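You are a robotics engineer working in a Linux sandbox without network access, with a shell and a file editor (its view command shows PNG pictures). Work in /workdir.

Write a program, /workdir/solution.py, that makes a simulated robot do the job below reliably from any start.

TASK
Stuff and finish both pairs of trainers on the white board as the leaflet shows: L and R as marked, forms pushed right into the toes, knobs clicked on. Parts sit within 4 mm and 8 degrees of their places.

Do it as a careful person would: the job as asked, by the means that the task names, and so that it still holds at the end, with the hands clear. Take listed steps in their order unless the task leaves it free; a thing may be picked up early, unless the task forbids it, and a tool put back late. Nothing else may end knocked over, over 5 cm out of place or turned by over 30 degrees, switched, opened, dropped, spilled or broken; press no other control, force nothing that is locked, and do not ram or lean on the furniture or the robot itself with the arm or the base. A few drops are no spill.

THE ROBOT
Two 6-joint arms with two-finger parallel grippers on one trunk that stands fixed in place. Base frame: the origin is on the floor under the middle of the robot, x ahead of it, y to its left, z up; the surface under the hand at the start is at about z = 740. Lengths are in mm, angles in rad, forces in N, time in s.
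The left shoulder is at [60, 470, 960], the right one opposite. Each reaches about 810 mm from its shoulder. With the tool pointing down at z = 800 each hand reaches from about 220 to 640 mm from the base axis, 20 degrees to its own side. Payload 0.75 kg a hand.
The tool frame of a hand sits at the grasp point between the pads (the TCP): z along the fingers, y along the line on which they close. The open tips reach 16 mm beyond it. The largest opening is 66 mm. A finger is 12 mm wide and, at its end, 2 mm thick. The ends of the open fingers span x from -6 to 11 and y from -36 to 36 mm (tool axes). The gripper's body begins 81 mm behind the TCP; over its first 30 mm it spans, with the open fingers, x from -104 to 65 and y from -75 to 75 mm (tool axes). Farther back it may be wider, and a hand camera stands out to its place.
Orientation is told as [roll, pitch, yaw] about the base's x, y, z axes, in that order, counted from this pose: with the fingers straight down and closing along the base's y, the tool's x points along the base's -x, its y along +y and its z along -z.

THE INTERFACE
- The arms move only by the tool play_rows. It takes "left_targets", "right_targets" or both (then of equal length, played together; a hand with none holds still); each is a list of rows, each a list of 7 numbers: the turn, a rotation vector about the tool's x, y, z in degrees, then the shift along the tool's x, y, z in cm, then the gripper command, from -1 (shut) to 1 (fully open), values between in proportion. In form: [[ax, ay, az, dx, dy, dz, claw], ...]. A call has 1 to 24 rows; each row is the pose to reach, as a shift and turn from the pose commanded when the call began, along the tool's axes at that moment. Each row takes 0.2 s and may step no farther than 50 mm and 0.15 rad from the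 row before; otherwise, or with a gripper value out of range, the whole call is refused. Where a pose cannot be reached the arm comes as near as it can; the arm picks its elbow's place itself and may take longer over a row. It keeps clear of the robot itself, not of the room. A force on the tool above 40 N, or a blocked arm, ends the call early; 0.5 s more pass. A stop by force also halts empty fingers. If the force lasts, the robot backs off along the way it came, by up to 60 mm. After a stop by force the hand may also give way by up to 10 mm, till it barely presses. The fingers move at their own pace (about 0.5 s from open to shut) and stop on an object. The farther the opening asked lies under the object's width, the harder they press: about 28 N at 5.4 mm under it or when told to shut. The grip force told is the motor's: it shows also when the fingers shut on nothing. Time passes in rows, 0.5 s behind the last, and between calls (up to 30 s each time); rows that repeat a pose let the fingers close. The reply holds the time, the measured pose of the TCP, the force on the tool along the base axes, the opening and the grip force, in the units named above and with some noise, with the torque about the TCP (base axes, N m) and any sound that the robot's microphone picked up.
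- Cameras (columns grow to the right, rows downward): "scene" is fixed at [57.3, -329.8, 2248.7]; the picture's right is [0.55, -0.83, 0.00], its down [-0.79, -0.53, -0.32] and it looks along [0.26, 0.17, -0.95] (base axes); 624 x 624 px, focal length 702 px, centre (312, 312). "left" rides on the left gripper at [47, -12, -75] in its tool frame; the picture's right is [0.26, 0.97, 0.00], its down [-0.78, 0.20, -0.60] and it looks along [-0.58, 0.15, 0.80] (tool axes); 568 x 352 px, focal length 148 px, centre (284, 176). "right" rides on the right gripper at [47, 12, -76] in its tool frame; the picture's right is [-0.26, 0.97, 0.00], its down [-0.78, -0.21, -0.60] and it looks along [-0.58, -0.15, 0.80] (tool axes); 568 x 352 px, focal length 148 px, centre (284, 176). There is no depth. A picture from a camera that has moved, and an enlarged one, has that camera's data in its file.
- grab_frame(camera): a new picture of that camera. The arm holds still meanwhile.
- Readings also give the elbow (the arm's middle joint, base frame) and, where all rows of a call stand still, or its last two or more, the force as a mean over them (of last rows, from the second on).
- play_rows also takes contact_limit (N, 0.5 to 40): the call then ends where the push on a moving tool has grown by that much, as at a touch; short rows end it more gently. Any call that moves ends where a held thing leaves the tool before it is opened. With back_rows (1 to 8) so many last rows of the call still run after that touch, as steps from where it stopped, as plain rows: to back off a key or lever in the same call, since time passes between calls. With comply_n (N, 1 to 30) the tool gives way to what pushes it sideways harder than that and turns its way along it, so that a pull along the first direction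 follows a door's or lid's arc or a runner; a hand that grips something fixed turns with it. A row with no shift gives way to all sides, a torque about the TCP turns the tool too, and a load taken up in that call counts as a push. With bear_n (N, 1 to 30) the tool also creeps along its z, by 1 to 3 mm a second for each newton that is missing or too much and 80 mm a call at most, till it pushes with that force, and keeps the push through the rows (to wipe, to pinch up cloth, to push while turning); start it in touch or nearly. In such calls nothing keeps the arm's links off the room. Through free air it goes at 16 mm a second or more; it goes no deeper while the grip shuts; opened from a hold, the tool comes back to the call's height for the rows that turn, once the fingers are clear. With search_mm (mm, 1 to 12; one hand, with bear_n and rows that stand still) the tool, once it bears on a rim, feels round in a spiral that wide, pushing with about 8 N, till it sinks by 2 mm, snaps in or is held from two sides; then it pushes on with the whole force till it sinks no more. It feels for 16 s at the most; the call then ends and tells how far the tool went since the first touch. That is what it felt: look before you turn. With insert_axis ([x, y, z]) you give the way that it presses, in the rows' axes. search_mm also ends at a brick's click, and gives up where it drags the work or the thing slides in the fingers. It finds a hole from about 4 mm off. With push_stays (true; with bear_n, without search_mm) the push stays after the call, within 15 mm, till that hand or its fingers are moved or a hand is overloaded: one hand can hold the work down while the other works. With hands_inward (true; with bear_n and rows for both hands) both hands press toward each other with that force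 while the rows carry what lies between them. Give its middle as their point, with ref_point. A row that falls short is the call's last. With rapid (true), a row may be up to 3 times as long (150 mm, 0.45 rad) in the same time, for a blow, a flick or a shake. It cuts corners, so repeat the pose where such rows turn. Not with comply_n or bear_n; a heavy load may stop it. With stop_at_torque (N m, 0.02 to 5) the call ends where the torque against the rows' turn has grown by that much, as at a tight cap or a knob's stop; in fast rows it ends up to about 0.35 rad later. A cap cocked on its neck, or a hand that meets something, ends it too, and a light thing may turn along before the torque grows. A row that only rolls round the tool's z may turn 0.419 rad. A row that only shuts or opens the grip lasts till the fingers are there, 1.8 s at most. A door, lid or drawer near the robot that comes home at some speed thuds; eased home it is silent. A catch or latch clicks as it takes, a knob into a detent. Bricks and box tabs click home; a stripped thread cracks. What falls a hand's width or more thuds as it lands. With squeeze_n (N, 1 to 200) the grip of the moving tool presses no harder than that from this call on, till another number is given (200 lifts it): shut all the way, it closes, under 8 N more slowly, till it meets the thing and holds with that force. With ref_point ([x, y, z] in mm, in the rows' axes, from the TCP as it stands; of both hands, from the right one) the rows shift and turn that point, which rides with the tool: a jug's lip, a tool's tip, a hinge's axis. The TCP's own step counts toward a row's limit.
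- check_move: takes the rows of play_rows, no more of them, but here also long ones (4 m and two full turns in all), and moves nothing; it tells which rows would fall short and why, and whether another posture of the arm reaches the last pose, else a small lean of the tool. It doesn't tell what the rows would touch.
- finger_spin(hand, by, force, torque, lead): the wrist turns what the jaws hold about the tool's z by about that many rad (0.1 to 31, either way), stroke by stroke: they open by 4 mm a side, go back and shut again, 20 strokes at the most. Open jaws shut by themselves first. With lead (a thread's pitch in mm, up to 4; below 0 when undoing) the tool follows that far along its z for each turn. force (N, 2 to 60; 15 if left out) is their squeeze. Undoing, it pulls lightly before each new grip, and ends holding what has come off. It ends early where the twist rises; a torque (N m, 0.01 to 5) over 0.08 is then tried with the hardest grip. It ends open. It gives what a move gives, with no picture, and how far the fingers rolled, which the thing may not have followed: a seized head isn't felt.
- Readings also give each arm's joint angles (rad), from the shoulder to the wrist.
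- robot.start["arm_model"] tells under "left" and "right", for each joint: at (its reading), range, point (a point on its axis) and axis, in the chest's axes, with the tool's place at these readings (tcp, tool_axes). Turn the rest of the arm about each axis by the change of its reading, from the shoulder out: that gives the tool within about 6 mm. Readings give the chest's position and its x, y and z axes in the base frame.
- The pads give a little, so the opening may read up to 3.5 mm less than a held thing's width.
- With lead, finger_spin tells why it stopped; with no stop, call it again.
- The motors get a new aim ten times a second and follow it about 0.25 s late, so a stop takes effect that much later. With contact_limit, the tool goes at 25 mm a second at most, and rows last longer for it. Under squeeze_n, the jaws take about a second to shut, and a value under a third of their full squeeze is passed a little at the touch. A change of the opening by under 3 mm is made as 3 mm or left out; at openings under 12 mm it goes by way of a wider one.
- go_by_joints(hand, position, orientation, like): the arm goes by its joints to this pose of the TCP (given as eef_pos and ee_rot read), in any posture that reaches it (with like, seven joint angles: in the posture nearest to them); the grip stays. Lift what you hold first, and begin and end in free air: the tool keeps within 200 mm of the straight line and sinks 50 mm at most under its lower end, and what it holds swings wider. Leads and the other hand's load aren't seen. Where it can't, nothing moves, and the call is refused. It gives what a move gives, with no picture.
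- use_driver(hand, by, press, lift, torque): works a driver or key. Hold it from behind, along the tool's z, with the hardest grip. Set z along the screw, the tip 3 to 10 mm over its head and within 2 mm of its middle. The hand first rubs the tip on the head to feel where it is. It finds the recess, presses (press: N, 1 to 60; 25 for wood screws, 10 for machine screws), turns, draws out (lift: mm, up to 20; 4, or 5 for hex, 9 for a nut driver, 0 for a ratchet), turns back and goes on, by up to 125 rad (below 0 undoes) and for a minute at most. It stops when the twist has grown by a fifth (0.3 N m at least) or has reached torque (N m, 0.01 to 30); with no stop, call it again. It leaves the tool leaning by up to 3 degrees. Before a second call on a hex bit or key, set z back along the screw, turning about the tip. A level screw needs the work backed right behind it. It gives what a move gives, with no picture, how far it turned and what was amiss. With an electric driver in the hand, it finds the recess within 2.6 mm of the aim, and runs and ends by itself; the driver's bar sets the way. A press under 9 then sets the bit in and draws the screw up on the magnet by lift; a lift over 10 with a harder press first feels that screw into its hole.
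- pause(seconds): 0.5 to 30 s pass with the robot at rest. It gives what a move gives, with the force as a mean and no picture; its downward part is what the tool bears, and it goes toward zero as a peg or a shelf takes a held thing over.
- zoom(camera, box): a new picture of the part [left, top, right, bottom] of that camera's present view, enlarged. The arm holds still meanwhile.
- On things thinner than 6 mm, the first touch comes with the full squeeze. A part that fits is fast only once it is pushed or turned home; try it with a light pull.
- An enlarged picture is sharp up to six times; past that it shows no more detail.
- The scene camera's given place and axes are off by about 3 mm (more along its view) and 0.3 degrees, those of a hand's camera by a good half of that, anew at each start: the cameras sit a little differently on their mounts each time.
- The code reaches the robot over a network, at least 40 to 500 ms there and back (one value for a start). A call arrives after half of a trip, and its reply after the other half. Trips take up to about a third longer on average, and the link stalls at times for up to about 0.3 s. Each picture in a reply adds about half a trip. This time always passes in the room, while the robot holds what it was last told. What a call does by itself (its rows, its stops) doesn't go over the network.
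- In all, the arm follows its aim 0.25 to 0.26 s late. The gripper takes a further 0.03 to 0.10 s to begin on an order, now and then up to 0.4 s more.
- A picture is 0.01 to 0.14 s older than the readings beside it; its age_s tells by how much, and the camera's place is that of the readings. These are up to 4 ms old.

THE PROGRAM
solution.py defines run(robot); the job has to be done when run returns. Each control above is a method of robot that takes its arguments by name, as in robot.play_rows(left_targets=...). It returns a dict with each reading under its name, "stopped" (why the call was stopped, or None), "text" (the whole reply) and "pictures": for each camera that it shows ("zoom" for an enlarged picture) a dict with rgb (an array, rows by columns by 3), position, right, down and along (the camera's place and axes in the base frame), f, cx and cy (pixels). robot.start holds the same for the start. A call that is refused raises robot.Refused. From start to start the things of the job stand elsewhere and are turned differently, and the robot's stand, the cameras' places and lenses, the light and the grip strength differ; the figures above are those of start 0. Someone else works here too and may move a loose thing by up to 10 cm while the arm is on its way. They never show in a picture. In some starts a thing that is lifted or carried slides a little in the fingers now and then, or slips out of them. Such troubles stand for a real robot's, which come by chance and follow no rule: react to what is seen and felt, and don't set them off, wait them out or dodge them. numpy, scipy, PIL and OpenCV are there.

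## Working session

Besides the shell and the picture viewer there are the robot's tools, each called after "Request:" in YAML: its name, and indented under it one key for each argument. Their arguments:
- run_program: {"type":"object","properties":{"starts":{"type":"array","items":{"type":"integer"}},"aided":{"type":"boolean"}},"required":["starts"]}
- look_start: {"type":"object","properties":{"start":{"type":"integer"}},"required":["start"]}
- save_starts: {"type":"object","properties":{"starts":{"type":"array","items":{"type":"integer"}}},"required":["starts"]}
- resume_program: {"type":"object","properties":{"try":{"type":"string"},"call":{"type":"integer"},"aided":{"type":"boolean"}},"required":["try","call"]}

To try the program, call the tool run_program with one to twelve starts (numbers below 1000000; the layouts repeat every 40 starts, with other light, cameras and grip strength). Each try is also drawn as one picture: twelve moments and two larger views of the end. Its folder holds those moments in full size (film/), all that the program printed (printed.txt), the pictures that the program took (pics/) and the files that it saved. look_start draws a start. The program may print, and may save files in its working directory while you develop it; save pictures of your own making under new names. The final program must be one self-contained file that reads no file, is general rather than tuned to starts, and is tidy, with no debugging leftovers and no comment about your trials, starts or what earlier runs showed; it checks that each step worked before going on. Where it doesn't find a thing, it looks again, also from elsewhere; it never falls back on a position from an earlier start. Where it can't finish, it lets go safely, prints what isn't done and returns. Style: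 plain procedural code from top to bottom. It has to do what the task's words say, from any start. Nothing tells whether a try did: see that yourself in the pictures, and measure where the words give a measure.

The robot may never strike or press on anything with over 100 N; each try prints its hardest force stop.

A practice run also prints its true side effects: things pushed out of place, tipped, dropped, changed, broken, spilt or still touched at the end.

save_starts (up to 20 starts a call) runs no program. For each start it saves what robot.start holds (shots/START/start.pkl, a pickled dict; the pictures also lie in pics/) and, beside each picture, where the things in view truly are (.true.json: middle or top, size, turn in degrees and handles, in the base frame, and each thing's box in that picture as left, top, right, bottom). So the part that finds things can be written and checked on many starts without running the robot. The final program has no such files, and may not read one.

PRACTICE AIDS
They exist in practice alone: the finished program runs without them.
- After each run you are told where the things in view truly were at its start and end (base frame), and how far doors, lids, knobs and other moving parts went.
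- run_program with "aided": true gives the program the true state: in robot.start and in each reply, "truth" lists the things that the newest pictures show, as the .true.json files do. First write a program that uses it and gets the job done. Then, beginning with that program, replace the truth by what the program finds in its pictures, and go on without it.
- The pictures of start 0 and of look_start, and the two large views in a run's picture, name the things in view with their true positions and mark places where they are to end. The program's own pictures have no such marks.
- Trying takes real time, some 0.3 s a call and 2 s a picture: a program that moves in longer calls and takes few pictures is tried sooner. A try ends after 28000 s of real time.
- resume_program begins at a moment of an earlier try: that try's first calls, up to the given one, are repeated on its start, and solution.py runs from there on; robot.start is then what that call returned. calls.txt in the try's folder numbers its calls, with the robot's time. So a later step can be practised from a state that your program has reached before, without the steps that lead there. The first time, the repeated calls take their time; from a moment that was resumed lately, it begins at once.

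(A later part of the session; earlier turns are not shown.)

```bash
cd /workdir && cat src/3_vision.py src/4_things.py
```

```text
# ---------------------------------------------------------------- pictures

LIGHT, RED, WARM, BLUE = range(4)
PLATE = (176.0, 841.0)


def camera_pose(picture):
    R = np.array([picture["right"], picture["down"], picture["along"]], float).T
    return pose(Rotation.from_matrix(R).as_matrix(), picture["position"])


def make_view(picture, place):
    """A picture with its camera's true pose and the colour channels in which edges are sought."""
    rgb = np.asarray(picture["rgb"]).astype(np.float32)
    r, g, b = np.moveaxis(cv2.GaussianBlur(rgb, (0, 0), 0.8), 2, 0)
    return SimpleNamespace(rgb=rgb, place=place, f=picture["f"], centre=np.array([picture["cx"], picture["cy"]]) - 0.5,
                           size=np.array(rgb.shape[1::-1]), channels=np.stack([b, r - g, r - b, b - g]),
                           free=np.ones(rgb.shape[:2], bool), blurred={})


def pixels(view, points):
    """Where points of the base frame show in a view, and how far ahead of it they are."""
    P = apply(inv(view.place), points)
    return view.f * P[..., :2] / np.maximum(P[..., 2:], 1e-3) + view.centre, P[..., 2]


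def in_view(view, uv, depth):
    u, v = np.moveaxis(np.clip(uv, 0, view.size - 1).astype(int), -1, 0)
    return (depth > 15) & (uv > 2).all(-1) & (uv < view.size - 3).all(-1) & view.free[v, u]


def sample(channels, which, uv):
    height, width = channels.shape[1:]
    u, v = np.clip(uv[..., 0], 0, width - 1), np.clip(uv[..., 1], 0, height - 1) + height * which
    return cv2.remap(channels.reshape(-1, width), u.astype(np.float32), v.astype(np.float32), cv2.INTER_LINEAR)


def from_above(view, frame, half, grain):
    """The view laid flat on the plane of a frame: colours, where they are valid, and each cell's place."""
    x, y = np.meshgrid(np.arange(half[0], -half[0] - 1e-6, -grain), np.arange(half[1], -half[1] - 1e-6, -grain),
                       indexing="ij")
    points = apply(frame, np.stack([x, y, 0 * x], -1))
    uv, depth = pixels(view, points)
    valid = in_view(view, uv, depth)
    uv = np.clip(uv, -1, view.size).astype(np.float32)
    return cv2.remap(view.rgb, uv[..., 0], uv[..., 1], cv2.INTER_LINEAR), valid, points


def zoom_box(whole, points):
    """The box of a camera's view that holds the points, or None if they are not in it."""
    uv, depth = pixels(whole, points)
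    if (depth < 15).all():
        return None
    uv = np.clip(uv[depth >= 15], 0, whole.size)
    half = np.clip(np.max(np.ptp(uv, axis=0) / whole.size), 1 / 6, 1) * whole.size / 2
    middle = np.clip((uv.min(0) + uv.max(0)) / 2, half, whole.size - half)
    return [int(round(v)) for v in np.r_[middle - half, middle + half]]


FINGER = np.array([[x, y, z] for z, xs, thick in ((17, (-3, 10), 3.5), (-50, (-27, 35), 33))
                   for x in xs for y in (-1, thick)], float)


def hide(view, points):
    """Mark what lies behind the hull of the points as not seen."""
    hull = cv2.convexHull(np.clip(pixels(view, points)[0], -2e4, 2e4).astype(np.int32))
    view.free &= cv2.fillConvexPoly(np.zeros(view.free.shape, np.uint8), hull, 1) == 0


def mask_fingers(view, width):
    for side in (1, -1):
        hide(view, apply(view.hand, (FINGER + [0, width / 2, 0]) * [1, side, 1]))


def mask_arms(view):
    cube = grid((-1, 1), (-1, 1), (-1, 1))
    hide(view, grid((0, PLATE[0]), (-590, 590), PLATE[1:]))
    for hand, arm in S.arm.items():
        joints = [shoulder(hand) - [0, 0, 150], shoulder(hand), elbow(hand, arm.q), apply(arm.read, [0, 0, -HAND])]
        for a, b, girth in zip(joints, joints[1:], (70, 45, 35)):
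            hide(view, np.vstack([a + girth * cube, b + girth * cube]))
        hide(view, apply(arm.read, np.vstack([grid((-105, 60), (-75, 75), (-75, -140)), grid([0], (-36, 36), (16, -200))])))


def look(camera, points=None):
    """A new view from a camera, enlarged on the given points."""
    whole = S.whole[camera]
    whole.place = S.scene_place if camera == "scene" else where(camera) @ true_seat(camera)
    box = None if points is None else zoom_box(whole, points)
    if box is None or box[2] - box[0] > 0.95 * whole.size[0]:
        picture = S.robot.grab_frame(camera=camera)["pictures"][camera]
    else:
        picture = S.robot.zoom(camera=camera, box=box)["pictures"]["zoom"]
    view = make_view(picture, whole.place)
    if camera != "scene":
        view.q, view.hand = S.arm[camera].q, where(camera)
        mask_fingers(view, S.arm[camera].width)
    return view


def look_over_table():
    """One fine view of the table, pieced together from evenly exposed enlargements of the scene camera."""
    whole = look("scene")
    uv = pixels(whole, apply(S.board, grid(np.arange(-240, 300, 20), np.arange(-620, 621, 20), (0, 90))))[0]
    rgb, tile = np.zeros((*3 * whole.size[::-1], 3), np.float32), whole.size // 3
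    for cell in grid(range(3), range(3)):
        if (uv // tile == cell).all(1).sum() > 3:
            box, (left, top) = np.r_[cell * tile, cell * tile + tile], cell * whole.size
            part = S.robot.zoom(camera="scene", box=box.tolist())["pictures"]["zoom"]["rgb"]
            gain = whole.rgb[box[1]:box[3], box[0]:box[2]].mean((0, 1)) / np.mean(part, (0, 1))
            rgb[top:top + whole.size[1], left:left + whole.size[0]] = gain * part
    cx, cy = 3 * (whole.centre + 0.5)
    view = make_view(dict(rgb=rgb, f=3 * whole.f, cx=cx, cy=cy), whole.place)
    view.free = rgb.any(2)
    mask_arms(view)
    return view


# ---------------------------------------------------------------- edge models
# An edge is a row: point, tangent, channel. The channel grows toward the tangent's right.

def chain(points, step=4.0, channel=LIGHT):
    rows = []
    points = np.asarray(points, float)
        length = norm(b - a)
        n = max(1, round(length / step))
        rows += [np.r_[a + (b - a) * (i + 0.5) / n, (b - a) / length, channel] for i in range(n)]
    return np.array(rows)


def polygon(xy, z, step=4.0, sign=1, channel=LIGHT):
    """A level polygon whose channel is lower inside (sign 1) or higher inside (sign -1)."""
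    P = np.c_[xy, np.full(len(xy), z)]
    if sign * np.cross(P, np.roll(P, -1, 0))[:, 2].sum() < 0:
        P = P[::-1]
    return chain(np.vstack([P, P[:1]]), step, channel)


def circle(centre, radius, n=24, sign=1, channel=LIGHT):
    a = sign * np.arange(n) * 2 * np.pi / n
    c, s, zero = np.cos(a), np.sin(a), np.zeros(n)
    return np.c_[centre + radius * np.c_[c, s, zero], -sign * s, sign * c, zero, zero + channel]


def rectangle(x, y, half_x, half_y):
    return np.array([[-1, -1], [1, -1], [1, 1], [-1, 1]]) * [half_x, half_y] + [x, y]


def moved(T, edges):
    return np.c_[apply(T, edges[:, :3]), edges[:, 3:6] @ T[:3, :3].T, edges[:, 6]]


def project_edges(view, edges):
    uv, depth = pixels(view, edges[:, :3])
    t = pixels(view, edges[:, :3] + 0.2 * edges[:, 3:6])[0] - uv
    t /= norm(t)[:, None] + 1e-9
    return uv, np.c_[t[:, 1], -t[:, 0]] * -1, in_view(view, uv, depth)


def find_edges(view, edges, reach):
    """For each model edge, the nearest strong step in the picture along its normal."""
    uv, n, visible = project_edges(view, edges)
    s = np.arange(-reach - 1, reach + 1.01, 0.5)
    profile = sample(view.channels, edges[:, 6:], uv[:, None] + s[:, None] * n[:, None])
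    g, s = profile[:, 2:] - profile[:, :-2], s[1:-1]
    i, j = np.clip(np.argmax(g * np.exp(-0.5 * (s / reach) ** 2), 1), 1, len(s) - 2), np.arange(len(edges))
    a, b, c = g[j, i - 1], g[j, i], g[j, i + 1]
    offset = s[i] + 0.5 * np.clip(0.5 * (a - c) / np.minimum(a - 2 * b + c, -1e-6), -1, 1)
    weight = np.clip(b / 10, 0, 1) * (b > 1.8) * (b >= a) * (b >= c) * visible
    return uv + offset[:, None] * n, n, weight, visible


def align(views, model, start, doubt, reaches=(10, 6, 4, 3, 2, 2), centre=None):
    """Refine the pose of a model on the edges in the views.

    model(view, pose) gives edges in the thing's frame; doubt is how far the start may be off
    (three turns about centre, three shifts). Gives the pose, the number of edges that were met,
    their share of those in view, and the information matrix.
    """
    centre = start[:3, 3] if centre is None else centre
    d, prior = np.zeros(6), np.diag(np.asarray(doubt, float) ** -2)
    for reach in reaches:
        T = nudge(d, centre) @ start
        shapes = [model(view, T) for view in views]
        hits = [find_edges(view, moved(T, edges), reach) for view, edges in zip(views, shapes)]
        scale = 0.25 * reach
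        for _ in range(3):
            T = nudge(d, centre) @ start
            info, pull, met, shown = np.zeros((6, 6)), np.zeros(6), 0, 0
            for view, edges, (uv, n, weight, visible) in zip(views, shapes, hits):
                P = apply(T, edges[:, :3])
                now, depth = pixels(view, P)
                miss = np.sum((uv - now) * n, 1) * visible
                G = np.c_[view.f * n, -np.sum(n * (now - view.centre), 1)] / np.maximum(depth, 15)[:, None]
                G = G @ view.place[:3, :3].T * visible[:, None]
                J = np.c_[np.cross(P - centre - d[3:], G), G]
                k = weight / (1 + (miss / scale) ** 2) / max(1, scale) ** 2
                info, pull = info + J.T @ (J * k[:, None]), pull + J.T @ (k * miss)
                met, shown = met + np.sum((weight > 0) & (abs(miss) < 0.6 * reach)), shown + visible.sum()
            d = d + np.linalg.solve(info + prior, pull - prior @ d)
    return SimpleNamespace(pose=nudge(d, centre) @ start, met=met, shown=shown, share=met / max(shown, 1), info=info)


def rate(view, edges, poses, blur):
    """How well the edges lie on steps in the picture, at each of the poses."""
    if blur not in view.blurred:
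        view.blurred[blur] = np.stack([cv2.GaussianBlur(c, (0, 0), blur) for c in view.channels])
    uv, depth = pixels(view, apply_each(poses, edges[:, :3]))
    t = pixels(view, apply_each(poses, edges[:, :3] + 0.2 * edges[:, 3:6]))[0] - uv
    n = np.stack([-t[..., 1], t[..., 0]], -1) * blur / (norm(t)[..., None] + 1e-9)
    step = sample(view.blurred[blur], edges[:, 6], uv + n) - sample(view.blurred[blur], edges[:, 6], uv - n)
    return (np.clip(step, -10, 25) * in_view(view, uv, depth)).mean(1)


# ---------------------------------------------------------------- the board

FLOOR, TOP = 9.0, 17.0
BAY_FLOOR, BOARD_TOP = 8.0, 16.0
BAY_Y = (150.0, 50.0, -50.0, -150.0)
GLYPH = {"L": [np.array([[17.3, 12], [-17.3, 12], [-17.3, -13.7], [-11.9, -13.7], [-11.9, 5], [17.3, 5]])],
         "R": [np.array([[16.6, 14.2], [-16.7, 14.2], [-16.7, 7.4], [-3.9, 7.4], [-3.9, -1], [-16.7, -8.9],
                         [-16.7, -16.3], [-3, -7.5], [-0.7, -11.5], [3.8, -14.5], [8.9, -14.7], [13.3, -12.5],
                         [15.6, -9], [16.6, -4.6]]),
               np.array([[11.3, 7.5], [11.3, -2.8], [10.9, -5.4], [8.7, -7.7], [4.2, -7.7], [2.4, -6.3],
                         [1.3, -4.3], [1.3, 7.5]])]}


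def letter(name, x, y, z, scale, step=4.0):
    return np.vstack([polygon(xy * scale + [x, y], z, step, 1 - 2 * i) for i, xy in enumerate(GLYPH[name])])


def board_edges():
    parts = []
    for name, y in zip("LRLR", BAY_Y):
        parts += [polygon(rectangle(-34, y, 25, 15), FLOOR, 5), letter(name, 41, y, FLOOR + 0.2, 1),
                  letter(name, -116.1, y, TOP + 0.1, 0.5, 3)]
    for s in (1, -1):
        parts += [chain([[128.1 * s, 190 * s, TOP], [128.1 * s, -190 * s, TOP]], 8),
                  chain([[-116 * s, 202.1 * s, TOP], [116 * s, 202.1 * s, TOP]], 8)]
    return np.vstack(parts)


BOARD = board_edges()


def spot_board(view):
    """The board's rough pose, by matching a drawing of it to the view laid flat."""
    grain = 2.5
    drawing = np.ones((int(250 / grain), int(396 / grain), 3), np.float32)
    for i, (name, y) in enumerate(zip("LRLR", BAY_Y)):
        shapes = [(rectangle(-34, y, 25, 15), (0.85, 0.35, 0.15) if i > 1 else (0.2, 0.2, 0.2)),
                  (GLYPH[name][0] + [41, y], (0.2, 0.2, 0.2))]
        for xy, colour in shapes:
            cells = (np.array(drawing.shape[1::-1]) - 1) / 2 - xy[:, ::-1] / grain
            cv2.fillPoly(drawing, [np.round(cells).astype(np.int32)], colour)
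    found = []
    for yaw in np.arange(-12, 13, 3) * DEG:
        rgb, _, points = from_above(view, flat(520, 0, yaw, TABLE + FLOOR), (350, 500), grain)
        score = cv2.matchTemplate(rgb, drawing, cv2.TM_CCOEFF_NORMED)
        i, j = np.unravel_index(score.argmax(), score.shape)
        found.append((score.max(), *points[i + len(drawing) // 2, j + drawing.shape[1] // 2, :2], yaw))
    return flat(*max(found)[1:])


def box_corners(T, low, high):
    return apply(T, grid(*zip(low, high)))


def find_board():
    """Fix the board's pose and correct the scene camera's place on it."""
    rough = spot_board(look("scene"))
    view = look("scene", box_corners(rough, (-150, -220, 0), (150, 220, 20)))
    fit = align([view], lambda *_: BOARD, rough, [0.004, 0.004, 0.05, 8, 8, 4], (14, 10, 6, 4, 3, 2, 2))
    if fit.met < 250 or fit.share < 0.55:
        return False
    S.board = flat(*fit.pose[:2, 3], heading(fit.pose))
    S.scene_place = S.board @ inv(fit.pose) @ S.scene_place
    return True


def sight_board(hand, view, span):
    """Locate the hand's camera on the board, seeking over span rad, and refit the arm's errors."""
    eye, start = view.place[:3, 3], S.board
    if span:
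        steps = np.arange(-span, span + 1e-6, 0.014)
        turns = grid(steps, steps, steps[::2]) @ view.place[:3, :3].T
        poses = np.array([nudge(np.r_[w, 0, 0, 0], eye) @ start for w in turns])
        start = poses[rate(view, BOARD[::3], poses, 3).argmax()]
    fit = align([view], lambda *_: BOARD, start, [0.05] * 3 + [15] * 3, (14, 10, 6, 4, 3, 2, 2), eye)
    if fit.met < 110 or fit.share < 0.6:
        return False
    spread = np.linalg.inv(fit.info) * 0.3 + np.diag([0.0012] * 3 + [0.3] * 3) ** 2
    S.arm[hand].sightings.append((view.q, S.board @ inv(fit.pose) @ view.place, np.linalg.inv(np.linalg.cholesky(spread))))
    fit_errors(hand)
    return True


def start_cameras():
    pictures = S.robot.start["pictures"]
    S.whole = {name: make_view(pictures[name], camera_pose(pictures[name])) for name in ("scene", *SIDE)}
    S.scene_place = S.whole["scene"].place


# ---------------------------------------------------------------- the things
# Each kind has a solid (points on its surface) and a model that gives its edges for a view.

POST = np.array([41.4, 0, 77.6])
DISC = pose(ry(0.23), (79.6, 0, 53.9))
LABEL = np.array([-14.2, 0, 71.5])
LACES = (((16, 24, 63.2), (15.9, 14.4, 66.8), (13.8, 1.8, 68.9), (9.3, -14.7, 69.1), (6, -27, 63.9)),
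         ((5.9, 27, 63.9), (4.1, 15.7, 68.6), (-0.3, -3.7, 70), (-2.6, -15.3, 69.4), (-4.1, -27, 64.3)),
         ((36.5, 11, 65.2), (30.8, 24.6, 62.4), (25.4, 29.2, 61.2), (14.7, 31.6, 61.4), (4.9, 31.6, 64.2)))
KNOB_ON = 68.0
CARD_IN_STAND = 5.0


def block(low, high, step=2.0):
    return grid(*[np.linspace(a, b, int((b - a) / step) + 2) for a, b in zip(low, high)])


def drum(radius, height, centre=(0, 0, 0), hole=0.0):
    r, a, z = grid(np.linspace(hole, radius, 8), np.arange(48) * np.pi / 24, (0, height)).T
    return np.c_[r * np.cos(a), r * np.sin(a), z] + centre


def shoe_solid():
    stations = [-105, -100, -90, -75, -55, -30, -10, 20, 45, 77, 97, 107, 111]
    x, u = grid(np.arange(-105, 111.1, 2), np.linspace(-1, 1, 41)).T
    y = u * np.interp(x, stations, [2, 15, 27, 35, 37.5, 35, 33.5, 38, 40, 35, 24, 14, 2])
    z = np.interp(x, stations, [40, 70, 81, 77, 65, 64, 72, 68, 63, 54, 46, 38, 30]) * (1 - 0.4 * u ** 12)
    collar = (x < -18) & (np.minimum((x + 45) / 44, 0) ** 2 + (y / 30) ** 2 < 1)
    return np.vstack([np.c_[x, y, np.where(collar, 19, z)], np.c_[x, y, 0 * z],
                      block((-111, -7, 90), (-96, 7, 94)), drum(10.3, 15.6, POST - [0, 0, 15.6])])


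def form_solid():
    stations = [-51, -40, -25, -10, 5, 20, 32, 42, 48, 51]
    x, a = grid(np.r_[np.arange(-51, 44, 2.5), 44:51.1], np.linspace(0, np.pi, 41)).T
    w = np.interp(x, stations, [17.6, 20.9, 25.2, 27.4, 27.5, 25.9, 22.8, 17.4, 10, 1.5])
    h = np.interp(x, stations, [31, 33, 31.5, 28.8, 24.7, 20, 15, 10, 7, 6.5])
    return np.vstack([np.c_[x, (w - 1) * np.sign(np.cos(a)) * abs(np.cos(a)) ** 0.5, 6.3 + (h - 6.3) * np.sin(a) ** 3],
                      np.c_[x, w * np.cos(a), 0 * x], np.c_[x, w * np.sign(np.cos(a)), 0 * x + 5]])


SOLID = {"shoe": shoe_solid(), "form": form_solid(), "knob": np.vstack([drum(13.4, 10), drum(12, 11.5)]),
         "ring": drum(13.2, 14, hole=7), "card": block((-1.5, -25, 0), (1.5, 25, 75)),
         "stand": np.vstack([block((-18, -32, 0), (18, 32, 4)), block((-7, -30, 4), (7, 30, 19))])}


def outline(view, T, points, sign=1, channel=LIGHT):
    """The edges where a convex solid ends in a view."""
    uv = pixels(view, apply(T, points))[0].astype(np.float32)
    ring = cv2.convexHull(uv, returnPoints=False)[::-sign, 0]
    ring = np.r_[ring, ring[0]]
    along = np.r_[0, np.cumsum(norm(np.diff(uv[ring], axis=0)))]
    return chain(resample(points[ring], along, np.linspace(0, along[-1], 65)), 1e3, channel)


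def unhidden(view, T, edges, solid):
    """The edges that a convex part of the same thing does not cover."""
    hull = cv2.convexHull(pixels(view, apply(T, solid))[0].astype(np.float32))
    return edges[[cv2.pointPolygonTest(hull, tuple(uv), False) < 0 for uv in pixels(view, apply(T, edges[:, :3]))[0]]]


def lace_edges():
    """Both sides of the light laces and of the cord around the tongue."""
    middle = np.vstack([chain(np.array(lace) * [1, side, 1], 9) for lace in LACES for side in (1, -1)])
    across = np.c_[0.6 * np.cross([0, 0, 1], middle[:, 3:6]), np.zeros((len(middle), 4))]
    return np.vstack([middle + across, (middle - across) * [1, 1, 1, -1, -1, -1, 1]])


SHOE_MARKS = np.vstack([lace_edges(), polygon(rectangle(*LABEL[:2], 3.25, 6), LABEL[2], 2, -1, BLUE)])


def shoe_edges(shoe, view, T):
    aside = {"L": -1.6, "R": 1.6}.get(shoe.side, 0)
    marks = np.vstack([moved(shift(y=aside) @ DISC, circle(np.zeros(3), 10.1, 32, -1)), SHOE_MARKS])
    if shoe.knob:
        knob = SOLID["knob"] + [POST[0], 0, KNOB_ON]
        return np.vstack([unhidden(view, T, marks, 1.15 * knob - 0.15 * POST), outline(view, T, knob, -1)[::2]])
    return np.vstack([unhidden(view, T, marks, drum(12, 16, POST - [0, 0, 16])),
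                      circle(POST, 5.86, 24, -1, RED), circle(POST, 2.3, 8, 1, RED)])


def edges_of(thing, view, T):
    if thing.kind == "shoe":
        return shoe_edges(thing, view, T)
    if thing.kind == "knob":
        return circle([0, 0, 11.3], 12.0, 48, -1)
    if thing.kind == "card":
        edges = outline(view, T, grid((-1.5, 1.5), (-25, 25), (0, 75)), -1, WARM)
        return edges[edges[:, 2] > 17]
    if thing.colour == "orange":
        edges = outline(view, T, SOLID["ring"], -1, WARM)
        return np.vstack([edges[edges[:, 2] > 13], circle([0, 0, 14], 4.8, 16, 1, WARM)])
    return outline(view, T, SOLID[thing.kind])


def new_thing(kind, T, colour=None):
    return SimpleNamespace(kind=kind, pose=T, colour=colour, side=None, knob=False, form=False, placed=False)


def known(kind, colour=None, side=None):
    return [t for t in S.things if t.kind == kind and colour in (None, t.colour) and side in (None, t.side)]


def lacking(kind, colour=None):
    """Whether there is one more such thing than is known."""
    fitted = sum(vars(shoe).get(kind, 0) for shoe in known("shoe"))
    return len(known(kind, colour)) + fitted < (1 if colour else {"ring": 2, "card": 1}.get(kind, 4))


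def add_thing(view, thing):
    S.things.append(thing)
    hide(view, solid_of(thing))


def forget(thing):
    S.things = [other for other in S.things if other is not thing]


def name_of(thing):
    return " ".join(word for word in (thing.colour, thing.side, thing.kind) if word)


def solid_of(thing):
    """The thing's surface in the base frame."""
    parts = [SOLID[thing.kind]] + [SOLID["knob"] + [POST[0], 0, KNOB_ON]] * thing.knob
    return apply(thing.pose, np.vstack(parts))


# ---------------------------------------------------------------- finding things

def fineness(view, p):
    """Pixels to a mm at a point."""
    return view.f / max(pixels(view, p)[1], 20)


def search(view, thing, radius, turn):
    """The thing's best rough pose within a radius and a turn of the pose that it is taken to have."""
    step = max(radius / 6, 1.0)
    steps = np.arange(-radius, radius + 0.1, step)
    slides = shift(*grid(steps, steps).T)
    pivot = apply(thing.pose, POST * (thing.kind == "shoe"))
    blur, found = int(np.clip(0.7 * step * fineness(view, pivot), 1.5, 8)), []
    for yaw in np.linspace(-turn, turn, 2 * int(turn / (0.05 if thing.kind == "shoe" else 0.1)) + 1):
        T = nudge(np.r_[0, 0, yaw, 0, 0, 0], pivot) @ thing.pose
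        rating = rate(view, edges_of(thing, view, T), slides @ T, blur)
        found.append((rating.max(), slides[rating.argmax()] @ T))
    return max(found, key=lambda f: f[0])[1]


def refine(views, thing, T, tilt=0.001, rise=0.1, slide=5.0):
    """Fit the thing's edges from a rough pose."""
    pivot = apply(T, POST * (thing.kind == "shoe"))
    first = np.clip(3.5 * fineness(views[0], pivot), 4, 16)
    turn = 1e-4 if thing.kind in ("knob", "ring") else 0.1
    return align(views, lambda view, T: edges_of(thing, view, T), T, [tilt, tilt, turn, slide, slide, rise],
                 np.round(np.geomspace(first, max(2, first / 3.5), 5)), pivot)


def fits(fit):
    return fit.share > 0.55 and fit.met >= 22


def locate(view, thing, radius):
    """Correct a thing's pose from a view. Only a shoe's marks tell whether it is tilted or rides on a rim."""
    shoe = thing.kind == "shoe"
    rough = search(view, thing, radius, 0.02 * radius * (thing.kind not in ("knob", "ring")))
    fit = refine([view], thing, rough, *((0.05, 4) if shoe else (0.004, 0.3)))
    if fits(fit):
        level = flat(*fit.pose[:2, 3], heading(fit.pose), ground(fit.pose[:3, 3]) if shoe else thing.pose[2, 3])
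        thing.pose = fit.pose if shoe and not sits_level(fit.pose) else refine([view], thing, level, 1e-4, 0.01).pose
    return fits(fit)


def sits_level(T):
    return T[2, 2] > np.cos(1.5 * DEG) and abs(T[2, 3] - ground(T[:3, 3])) < 2.2


def colours_at(view, points):
    uv, depth = pixels(view, points)
    u, v = np.clip(uv, 0, view.size - 1).round().astype(int).T
    return view.rgb[v, u][in_view(view, uv, depth)]


def shades(rgb, table):
    """How much each pixel has of the colours that tell the things apart, from 0 to 1."""
    r, g, b = np.moveaxis(rgb / table + 0.03, -1, 0)
    warm, reddish = (r - b) / (r + b), (r - g) / (r + g)
    levels = dict(black=-1.25 * np.log(np.maximum(r, b)) * (g < 1.5 * r), orange=np.minimum(warm - 0.2, reddish - 0.14) / 0.08 * (r > 0.5),
                  yellow=np.minimum(warm - 0.2, 0.17 - reddish) / 0.08 * (r > 0.4), red=(reddish - 0.1) / 0.25,
                  blue=((b - g) / (b + g) - 0.08) / 0.15, white=0.4 + 0.6 * np.log(np.minimum(g, b)))
    return {name: np.clip(level, 0, 1) for name, level in levels.items()}


def table_colour(view):
    points = apply(S.board, grid(np.arange(-225, 120, 10), np.arange(-560, 561, 10), [0]))
    rgb = colours_at(view, points[(abs(points - S.board[:3, 3])[:, :2] > [135, 210]).any(1)])
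    grey = rgb[np.ptp(rgb, axis=1) < 0.3 * rgb.max(1)]
    return np.percentile(grey, 70, axis=0) if len(grey) else np.full(3, 128.0)


def round_mean(level, inner, outer):
    r = norm(grid(np.arange(-outer, outer + 1), np.arange(-outer, outer + 1))).reshape(2 * outer + 1, -1)
    ring = ((r >= inner) & (r <= outer)).astype(np.float32)
    return cv2.filter2D(level.astype(np.float32), -1, ring / ring.sum())


def seeds(view, table, height, colour, inside, outside, least):
    """Places on the table where a ring of a colour at some height stands out from the ring around it, best first."""
    rgb, valid, points = from_above(view, S.board @ shift(30, 0, height), (270, 620), 1.0)
    level = shades(rgb, table)[colour] * valid
    score = round_mean(level, *inside) - round_mean(level, *outside)
    peaks = (score > least) & (score == cv2.dilate(score, np.ones((25, 25)))) & valid
    kept = []
    for p in points[peaks][np.argsort(-score[peaks])]:
        if len(kept) < 12 and all(norm(p - other) > 18 for other in kept):
            kept.append(p)
    return kept


def ground(p):
    """The height on which a small thing would lie at a place."""
    x, y, _ = apply(inv(S.board), p)
    in_bay = np.hypot(max(abs(x) - 68, 0), min(abs(y - np.array(BAY_Y)))) < 42
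    return TABLE + (0 if abs(x) > 128 or abs(y) > 202 else BAY_FLOOR if in_bay else BOARD_TOP)


def on_ground(view, seed, height):
    """Slide a seed along its ray to that height over the ground, and give the ground there."""
    eye = view.place[:3, 3]
    z = ground(eye + (seed - eye) * (eye[2] - TABLE - BAY_FLOOR - height) / (eye[2] - seed[2]))
    return *(eye + (seed - eye) * (eye[2] - z - height) / (eye[2] - seed[2]))[:2], z


def share_of(view, table, colour, points):
    rgb = colours_at(view, points)
    return shades(rgb, table)[colour].mean() if len(rgb) else 0.0


def read_side(view, T):
    """The letter on a shoe's disc, or None if it is not clear."""
    scores = {}
    for side, aside in (("L", -1.6), ("R", 1.6)):
        rgb, _, _ = from_above(view, T @ shift(y=aside) @ DISC, (8, 8), 0.25)
        drawing = np.ones((53, 53), np.float32)
        for i, xy in enumerate(GLYPH[side]):
            cv2.fillPoly(drawing, [np.round(26 - 1.32 * xy[:, ::-1]).astype(np.int32)], i)
        drawing = cv2.GaussianBlur(drawing, (0, 0), 2)[:, 4:-4]
        scores[side] = cv2.matchTemplate(np.ascontiguousarray(rgb[..., 1]), drawing, cv2.TM_CCOEFF_NORMED).max()
    return max(scores, key=scores.get) if abs(scores["L"] - scores["R"]) > 0.15 else None


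def find_shoes(view, table):
    for seed in seeds(view, table, POST[2], "red", (3, 5), (7, 9), 0.3):
        x, y, z = on_ground(view, seed, POST[2])
        poses = flat(x, y, np.arange(90) * np.pi / 45, z) @ shift(-POST[0])
        marks = [share_of(view, table, "white", apply(T @ DISC, drum(9, 0)[-96::4]))
                 + share_of(view, table, "blue", apply(T, LABEL + block((-2, -4, 0), (2, 4, 0)))) for T in poses]
        shoe = new_thing("shoe", poses[np.argmax(marks)])
        fit = refine([view], shoe, search(view, shoe, 3, 0.1), 0.01, 1)
        if fit.share > 0.6 and fit.met > 35:
            vamp = apply(fit.pose, grid((58, 64, 70), (-18, -14, 14, 18), [54]))
            shoe.colour = "orange" if share_of(view, table, "orange", vamp) > 0.6 else "black"
            shoe.side = read_side(view, fit.pose)
            shoe.pose = refine([view], shoe, fit.pose, 0.01, 1).pose
            if shoe.side and not known("shoe", shoe.colour, shoe.side):
                add_thing(view, shoe)


# kind, colour, height of the spot, rings inside and outside, least contrast, search radius and turn
SPOTS = (("card", "yellow", 50, (0, 8), (40, 42), 0.1, 30, np.pi / 2),
         ("form", "black", 15, (0, 22), (58, 60), 0.3, 24, np.pi),
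         ("ring", "orange", 8, (6, 11), (22, 24), 0.4, 8, 0),
         ("ring", "black", 8, (6, 11), (22, 24), 0.2, 8, 0),
         ("knob", "white", 11.5, (0, 10), (14, 16), 0.06, 4, 0))


def looks_right(view, table, thing, fit, colour):
    """Whether a fitted thing shows its edges and its colour."""
    points = SOLID[thing.kind] * [0.8, 0.8, 1]
    top = apply(fit.pose, points[points[:, 2] > 0.7 * points[:, 2].max() - 15 * (thing.kind == "form")])
    share = share_of(view, table, colour, top)
    return fits(fit) and share > (0.3 if colour in ("white", "black") else 0.5)


def find_loose(view):
    """Add the things that are lacking and show in a view."""
    table = table_colour(view)
    for thing in S.things:
        hide(view, solid_of(thing))
    if lacking("shoe"):
        find_shoes(view, table)
    for points in fixtures():
        hide(view, points)
    for kind, colour, height, inside, outside, least, radius, turn in SPOTS:
        own_colour = colour if kind == "ring" else None
        for seed in seeds(view, table, height, colour, inside, outside, least) if lacking(kind, own_colour) else []:
            if not lacking(kind, own_colour) or not in_view(view, *pixels(view, seed)):
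                continue
            x, y, z = on_ground(view, seed, height)
            thing = new_thing(kind, flat(x, y, 0, z + CARD_IN_STAND * (kind == "card")), own_colour)
            fit = refine([view], thing, search(view, thing, radius, turn))
            if kind == "form":
                thing.pose = fit.pose @ pose(rz(np.pi))
                fit = max(fit, refine([view], thing, search(view, thing, 12, 0.2)), key=lambda f: f.met)
            if looks_right(view, table, thing, fit, colour):
                thing.pose = fit.pose
                add_thing(view, thing)
                if kind == "card":
                    add_thing(view, new_thing("stand", shift(z=-CARD_IN_STAND) @ fit.pose))


def fixtures():
    """The leaflet, the slot and the bays' colour patches, which are not to be taken for loose things."""
    return [apply(S.board, points) for points in (
        np.vstack([grid([135], (-320, 320), [0]), grid((260, 360), (-320, 320), (0, 290))]),
        grid((110, 128), (-32, 32), (16, 32)), *[grid((-60, -8), (y - 16, y + 16), [FLOOR]) for y in BAY_Y])]
```

```bash
cd /workdir && cat src/5_room.py src/6_plan.py
```

```text
# ---------------------------------------------------------------- keeping clear
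# The room is a map of heights. Widened by each radius, it tells how far a point is from everything.

CELL, MAP_CORNER, MAP_SHAPE = 2.5, np.array([-100.0, -900.0]), (440, 720)
RADII = np.array([0, 2.5, 5, 7.5, 10, 15, 20], np.float32)
SLOT, SLOT_TOP, PEG_TOP = 119.0, 31.0, 36.0
PEGS = {"black": (-110.0, 100.0), "orange": (-110.0, -100.0)}


def shell(low, high, step=10.0):
    points = block(low, high, step)
    return points[((points == low) | (points == high)).any(1)]


def hand_shape(hand, opening):
    """Points on the fingers, their rail, the two cameras and the wrist, in the tool frame."""
    fingers = [(x, side * (opening / 2 + y), 16 - s) for s in range(0, 90, 6) for side in (-1, 1)
               for x in np.linspace(max(-3 - 0.47 * s, -28), min(7 + 0.38 * s, 33), 2 + s // 12)
               for y in (0, min(2 + 0.45 * s, 32))]
    y = 12 * SIDE[hand]
    return np.vstack([fingers, shell((-25, -80, -99), (28, 80, -73)), shell((-112, -25, -138), (-55, 25, -95)),
                      shell((38, y - 12, -95), (65, y + 12, -70)), shell((-35, -35, -220), (22, 35, -99), 14)])


def bare_room():
    """The heights of the table, the board, the leaflet, the benches beside and the robot's stand."""
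    cells = MAP_CORNER + CELL * grid(*map(np.arange, MAP_SHAPE))
    x, y = (apply(inv(S.board), np.c_[cells, np.zeros(len(cells))])[:, :2]).T
    from_base = np.hypot(cells[:, 0] - 60, abs(cells[:, 1]) - 470)
    layers = [BOARD_TOP * ((abs(x) < 129) & (abs(y) < 203)), SLOT_TOP * ((abs(x - SLOT) < 8) & (abs(y) < 31)),
              PEG_TOP * (np.hypot(x - PEGS["black"][0], abs(y) - PEGS["black"][1]) < 5),
              np.clip(2.1 * (x - 135), 0, 290) * (abs(y) < 320), 100 * (abs(y) > 680), 600 * (x > 400),
              (PLATE[1] - TABLE) * (cells[:, 0] < PLATE[0]), 120 * (from_base < 110), 230 * (from_base < 70)]
    return TABLE + np.max(layers, axis=0).reshape(MAP_SHAPE).astype(np.float32)


def cells_of(points):
    i = np.clip(((points[..., :2] - MAP_CORNER) / CELL + 0.5).astype(int), 0, np.array(MAP_SHAPE) - 1)
    return i[..., 0], i[..., 1]


def room_without(*left_out, floor=0.0):
    """The widened height maps with all things but some, and nothing lower than floor over the table."""
    heights = np.maximum(S.room, np.float32(TABLE + floor))
    for thing in S.things:
        if all(thing is not other for other in left_out):
            points = solid_of(thing)
            np.maximum.at(heights, cells_of(points), points[:, 2].astype(np.float32))
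    discs = [cv2.getStructuringElement(cv2.MORPH_ELLIPSE, (int(2 * r / CELL) + 1,) * 2) for r in RADII]
    return np.stack([cv2.dilate(heights, disc) for disc in discs], -1)


def clearance(room, poses, points, lift=0.0):
    """How far the points stay from everything at each pose, up to the largest radius."""
    placed = apply_each(poses, points).astype(np.float32)
    over = (placed[..., 2] + np.float32(lift))[..., None] - room[cells_of(placed)]
    return np.minimum(over, RADII).max(-1).min(-1)


def hand_clearance(room, hand, poses, opening):
    """The hand's clearance; the fingertips may come right down to what they reach for."""
    points = hand_shape(hand, opening)
    return clearance(room, poses, points, np.clip(0.2 * (points[:, 2] + 24), 0, 8))


# ---------------------------------------------------------------- routes through free air

def raised_path(hand, start, end, rise, turn):
    """Up by rise, across and down. With a turn the hand keeps its tilt, else the wrist's joints turn evenly."""
    u = np.linspace(-0.25, 1.25, 73)
    t, up = np.clip(u, 0, 1), np.clip(3 - 4 * abs(u - 0.5), 0, 1)
    even = start + t[:, None] * (end - start)
    poses = forward(hand, even)
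    w = wrist(hand, poses)
    longest = max(norm(w).max(), 590)
    w[:, 2] += rise * up
    w *= np.minimum(1, longest / norm(w))[:, None]
    R = poses[:, :3, :3]
    if turn is not None:
        R = rz(turn * t) @ R[0]
        R = Rotation.from_rotvec(t[:, None] * rotvec(poses[-1] @ pose(R[-1].T))).as_matrix() @ R
    path = inverse(hand, pose(R, shoulder(hand) + w + HAND * R[..., 2]))
    return path if turn is not None else np.c_[path[:, :3], even[:, 3:]]


def route(hand, start, end, room, opening, cargo=None, level=False):
    """The lowest clear way between two postures as rows of joint angles, slower near things; or None."""
    turns = [None]
    if level:
        short = heading(forward(hand, end) @ inv(forward(hand, start)))
        turns = [short, short - 2 * np.pi * np.sign(short)]
    for rise in (0, 25, 55, 90, 130, 190):
        for turn in turns:
            path = raised_path(hand, start, end, rise, turn)
            if not allowed(path).all() and allowed(start) or abs(np.diff(path, axis=0)).max() > 0.45:
                continue
            poses = true_tool(hand, path)
            gaps = hand_clearance(room, hand, poses, opening)
            if cargo is not None:
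                gaps = np.minimum(gaps, clearance(room, poses, cargo))
            if gaps[12:-12].min() < 10 or gaps[:12].min() < min(gaps[0], 10) - 3 or gaps[-12:].min() < min(gaps[-1], 10) - 3:
                continue
            pace = np.max([apart(poses[1:], poses[:-1]) / np.clip(2.2 * gaps[1:], 16, 44),
                           norm(rotvec(inv(poses[:-1]) @ poses[1:])) / 0.13, abs(np.diff(path, axis=0)).max(1) / 0.25], 0)
            along = np.r_[0, np.cumsum(pace + 1e-6)]
            return resample(path, along, np.linspace(0, along[-1], int(along[-1]) + 2)[1:])
    return None


# ---------------------------------------------------------------- grips
# A grip is the hand's pose in the frame of the thing.

HOVER = 55.0


def pinch(x, z, toward, lean):
    """Fingers closing level about an upright axis at x, with their lowest corner at height z."""
    s = np.sin(lean)
    return flat(x, 0, toward, z) @ shift(10 * s, 0, 5 * abs(s)) @ tool((0, 0, 0), 0.0, lean) @ inv(TIP)


def grips_of(thing):
    """The ways to hold a thing, what each costs, the opening to come with and the widths that it may read."""
    if thing.kind == "form":
        lean, roll = grid((40, 47, 54), (0, 180)).T
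        poses = tool((6.5, 0, 8), 0.0, lean * DEG, roll * DEG) @ inv(TIP)
        toward, tilt = grid((0, 180), (0, 20)).T
        return SimpleNamespace(poses=np.r_[poses, pinch(4, 4, toward * DEG, tilt * DEG)], opening=66, widths=(49, 59),
                               costs=np.r_[(lean - 40) / 14 + roll / 180, 0.2 + 0 * tilt], finishing=len(poses))
    if thing.kind == "card":
        face, lean, skew = grid((0, 180), (25, 35, 44, 50, 55), (0, -8, 8, -14, 14, -19, 19)).T * DEG
        poses = pose(rz(face) @ ry(-lean) @ rx(skew) @ DOWN, (0, 0, 70)) @ shift(-2, 0, 25 * abs(np.sin(skew)) - 12)
        return SimpleNamespace(poses=poses, opening=66, widths=(43, 52), costs=(lean - 0.7) ** 2 + 15 * skew ** 2, finishing=None)
    toward, lean = grid(np.arange(0, 360, 15), (-35, -20, 0, 12, 24, 30, 35, 40, 46, 54)).T * DEG
    costs = 2 * (lean - 0.2) ** 2
    if thing.kind != "shoe":
        return SimpleNamespace(poses=pinch(0, 7 if thing.kind == "ring" else 1.5, toward, lean), opening=35, widths=(22.5, 28.5), costs=costs, finishing=None)
    if thing.knob:
        return SimpleNamespace(poses=pinch(POST[0], KNOB_ON + 1.5, toward, lean), opening=35, widths=(22.5, 28.5), costs=costs, finishing=None)
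    return SimpleNamespace(poses=pinch(POST[0], 68, toward, lean), opening=33,
                           widths=(16, 22.5), costs=costs, finishing=None)


# ---------------------------------------------------------------- places
# A place is the path of a thing's poses from free air to where it is let go, and what using it costs.

def place(path, cost=0.0):
    return SimpleNamespace(path=np.array(path), cost=cost)


def from_over(T, cost=0.0, height=HOVER):
    return place([shift(z=height) @ T, T], cost)


def bay_pose(bay):
    return S.board @ flat(3.3, BAY_Y[bay], 0.0, BAY_FLOOR)


def form_places(shoe):
    """Nose down into the collar, then forward under the tongue; rolled if the arm needs that to reach."""
    x, z, pitch = np.array([(-68, 125, 45), (-68, 92, 45), (-58, 78, 45), (-45, 72, 40), (-35, 70, 35), (-15, 70, 35)]).T
    return [place(shoe.pose @ shift(x, -14 * roll, z + 12 * abs(roll)) @ pose(rx(roll) @ ry(pitch * DEG)), 8 * abs(roll))
            for roll in np.array([0, -7, 7, -14, 14, -20, 20]) * DEG]


def knob_places(shoe):
    return [from_over(shoe.pose @ flat(POST[0], 0, yaw, KNOB_ON), height=30) for yaw in np.arange(24) * np.pi / 12]


def ring_places(colour):
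    """Down the peg, or only part of the way where the hand has no room."""
    return [from_over(S.board @ flat(*PEGS[colour], yaw, z), (z - 18) / 10, 54 - z)
            for z, yaw in grid((18, 27), np.arange(24) * np.pi / 12)]


def card_places():
    """Into the slot; where the arm falls short of that, tipped so that one corner goes in first."""
    places = []
    for face, tip, back in grid((0, 180), (0, -7, 7, -13, 13, -18, 18), (0, 3)) * DEG:
        corner = 25 * np.sign(tip)
        depth = 6 if tip or back else 12
        T = S.board @ shift(SLOT, -0.98 * corner, SLOT_TOP - depth) @ pose(rx(tip) @ ry(-back)) @ shift(y=corner)
        places.append(from_over(T @ pose(rz(face)), 6 * abs(tip) + 15 * back, depth + 14))
    return places


def resting_places(thing, room, goal):
    """Free places where a thing can be set down to be taken anew, none of them its goal."""
    if thing.kind == "card":
        return []
    turns = np.arange(0, 360, 30) if thing.kind in ("shoe", "form") else [0]
    spots = [(*spot, 0) for spot in grid((-203, -185, -167, -130, -90, -45, 10, 65, 120), np.arange(-550, 551, 50), turns)]
    if thing.kind == "shoe":
        spots += list(grid([3.3], BAY_Y, (0, 180), [BAY_FLOOR]))
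        spots += list(grid((-35, 0, 35), BAY_Y, (60, 90, 120, -60, -90, -120), [BOARD_TOP]))
    x, y, yaw, z = np.array(spots).T
    on_board = flat(x, y, yaw * DEG, z)
    poses, points = S.board @ on_board, SOLID[thing.kind][::11]
    footprint = apply_each(on_board, points)
    free = room[cells_of(apply_each(poses, points))][..., 4].max(1) < TABLE + 1 + BOARD_TOP * (z > 0)
    free &= (footprint[..., 0].min(1) > -232) & (abs(footprint[..., 1]).max(1) < 590)
    free &= (apart(poses, goal) > 20) | (abs(wrap(heading(poses) - heading(goal))) > 0.5)
    return [from_over(T, apart(T, thing.pose) / 600 + 0.5 * (T[2, 3] > TABLE + 12)) for T in poses[free]]


# ---------------------------------------------------------------- planning

REGRIP = 3.0


def strain(hand, paths):
    """What it costs an arm to follow paths (along the first axis): more near its limits, endless beyond them."""
    q = joints_for(hand, paths)
    slack = np.minimum(q - LOW - [0, 0, 0.06, 0, 0.1, 0], HIGH - q - 0.04).min(0)
    cost = np.sum([1, 1, 3, 1, 2, 1] * np.clip(1 - slack / [0.1, 0.1, 0.4, 0.2, 0.25, 0.2], 0, 1) ** 2, -1)
    return np.where((slack > 0).all(-1) & (np.ptp(q, axis=0) < 1.2).all(-1), cost, np.inf)


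def crowding(gap):
    return np.where(gap < 2.4, np.inf, np.clip(10 - gap, 0, 10) ** 2 / 20)


def cheapest_legs(costs, ends):
    """The cheapest way from place 0 to a place with a finite end cost, as its cost and up to four (from, to, hold)."""
    to_go, steps = ends, []
    for _ in range(4):
        onward = costs + to_go[:, None]
        through = costs + onward.min(0) + REGRIP
        hold, better = through.argmin(1), through.min(1) < to_go
        steps.append((better, hold, onward.argmin(0)[hold]))
        to_go = np.minimum(to_go, through.min(1))
    legs, here = [], 0
    for better, hold, to in steps[::-1]:
        if better[here]:
            legs.append((here, to[here], hold[here]))
            here = to[here]
    return to_go[0], legs


def plan(thing, goals, host=None):
    """The first leg of the best way to get a thing to one of its goals, or None.

    A hold is a hand with a grip. The host is the thing that it goes into, which the fingers may come close to.
    """
    grips, room = grips_of(thing), room_without(thing)
    inner_room = room if host is None else room_without(thing, host)
    hands = np.repeat(list(SIDE), len(grips.costs))
    held, cargo = np.tile(grips.poses, (2, 1, 1)), SOLID[thing.kind][::7]
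    places, costs, checked = [], [], set()

    def add(more):
        for spot in more:
            paths = spot.path[:, None] @ grips.poses
            places.append(spot)
            costs.append(np.concatenate([strain(hand, paths) + (grips.costs + spot.cost) / 2 for hand in SIDE]))

    def check(i):
        checked.add(i)
        for hand in SIDE:
            k = np.flatnonzero(np.isfinite(costs[i]) & (hands == hand))
            gaps = hand_clearance(inner_room if 0 < i <= len(goals) else room, hand, places[i].path[1:, None] @ held[k], grips.opening)
            costs[i][k] += crowding(gaps.min(0))

    def way(a, b, k):
        ends = [joints_for(hands[k], places[i].path[0] @ held[k]) for i in (a, b)]
        return route(hands[k], *ends, room, grips.widths[1], apply(inv(held[k]), cargo), thing.kind == "shoe")

    def best():
        for _ in range(300):
            ends = np.array([spot.cost / 2 if 0 < i <= len(goals) else np.inf for i, spot in enumerate(places)])
            cost, legs = cheapest_legs(np.array(costs), ends)
            fresh = {i for leg in legs for i in leg[:2]} - checked
            for i in fresh:
                check(i)
            if not fresh:
                blocked = [leg for leg in legs if way(*leg) is None]
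                if not blocked:
                    return cost, legs
                costs[blocked[0][1]][blocked[0][2]] = np.inf
        return np.inf, []

    add([from_over(thing.pose), *goals])
    for cost in costs[1:]:
        cost.reshape(2, -1)[:, grips.finishing or len(grips.costs):] = np.inf
    cost, legs = best()
    if cost > 2 * REGRIP:
        add(resting_places(thing, room, goals[0].path[-1]))
        cost, legs = best()
    if not legs:
        return None
    _, to, k = legs[0]
    return SimpleNamespace(thing=thing, cost=cost, hand=str(hands[k]), grip=held[k], grips=grips, path=places[to].path,
                           origin=thing.pose, last=len(legs) == 1, legs=[(str(hands[k]), k % len(grips.costs), places[b].path[-1]) for a, b, k in legs])


# Paths of the shut fingertips in a shoe: x, z and forward lean in degrees.
# A stroke presses on the form and drags it; the push goes in behind it and lifts the tongue as it follows.
STROKES = (((-60, 90, -3), (-66, 60, -3), (-66, 41, -3), (-31, 41, 15), (-35, 60, 15)),
           ((-57, 90, 8), (-59, 60, 8), (-59, 41, 8), (-31, 41, 20), (-35, 60, 20)))
PUSH = ((-40, 90, 20), (-36, 60, 20), (-35, 41, 20), (-25, 41, 20), (-28.5, 41, 20), (-28.5, 22.3, 19), (-24.5, 22.3, 22),
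        (-21, 27.5, 26), (-17, 33, 30), (-12.5, 38.6, 34), (-7.3, 44, 38), (-2, 44, 38), (-35, 48, 22))


def finger_path(shoe, steps, aside, yaw):
    """The hand's poses for a path of the fingertips, leaning aside and turned about the collar."""
    x, z, lean = np.array(steps, float).T
    turned = shift(x - 12, 0, 56) @ pose(rz(yaw) @ rx(aside)) @ shift(12, 0, (z - 56) / np.cos(aside))
    return shoe.pose @ turned @ tool((0, 0, 0), 0.0, lean * DEG, np.pi) @ inv(TIP)


def plan_fingers(shoe, choices):
    """The hand and its poses that best follow one of the paths in a shoe."""
    ways = grid(range(len(choices)), np.arange(-24, 25, 6) * DEG, np.arange(-21, 22, 7) * DEG)
    paths = np.stack([finger_path(shoe, choices[int(i)], aside, yaw) for i, aside, yaw in ways], 1)
    room, found = room_without(shoe), []
    for hand in SIDE:
        costs = strain(hand, paths) + ways[:, 0] + 20 * ways[:, 1] ** 2 + 15 * ways[:, 2] ** 2
        k = np.flatnonzero(np.isfinite(costs))
        costs[k] += crowding(hand_clearance(room, hand, paths[:, k], 0).min(0))
        found.append((costs.min(), hand, paths[:, costs.argmin()], ways[costs.argmin()] / [1, DEG, DEG]))
    return min(found, key=lambda f: f[0])
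```

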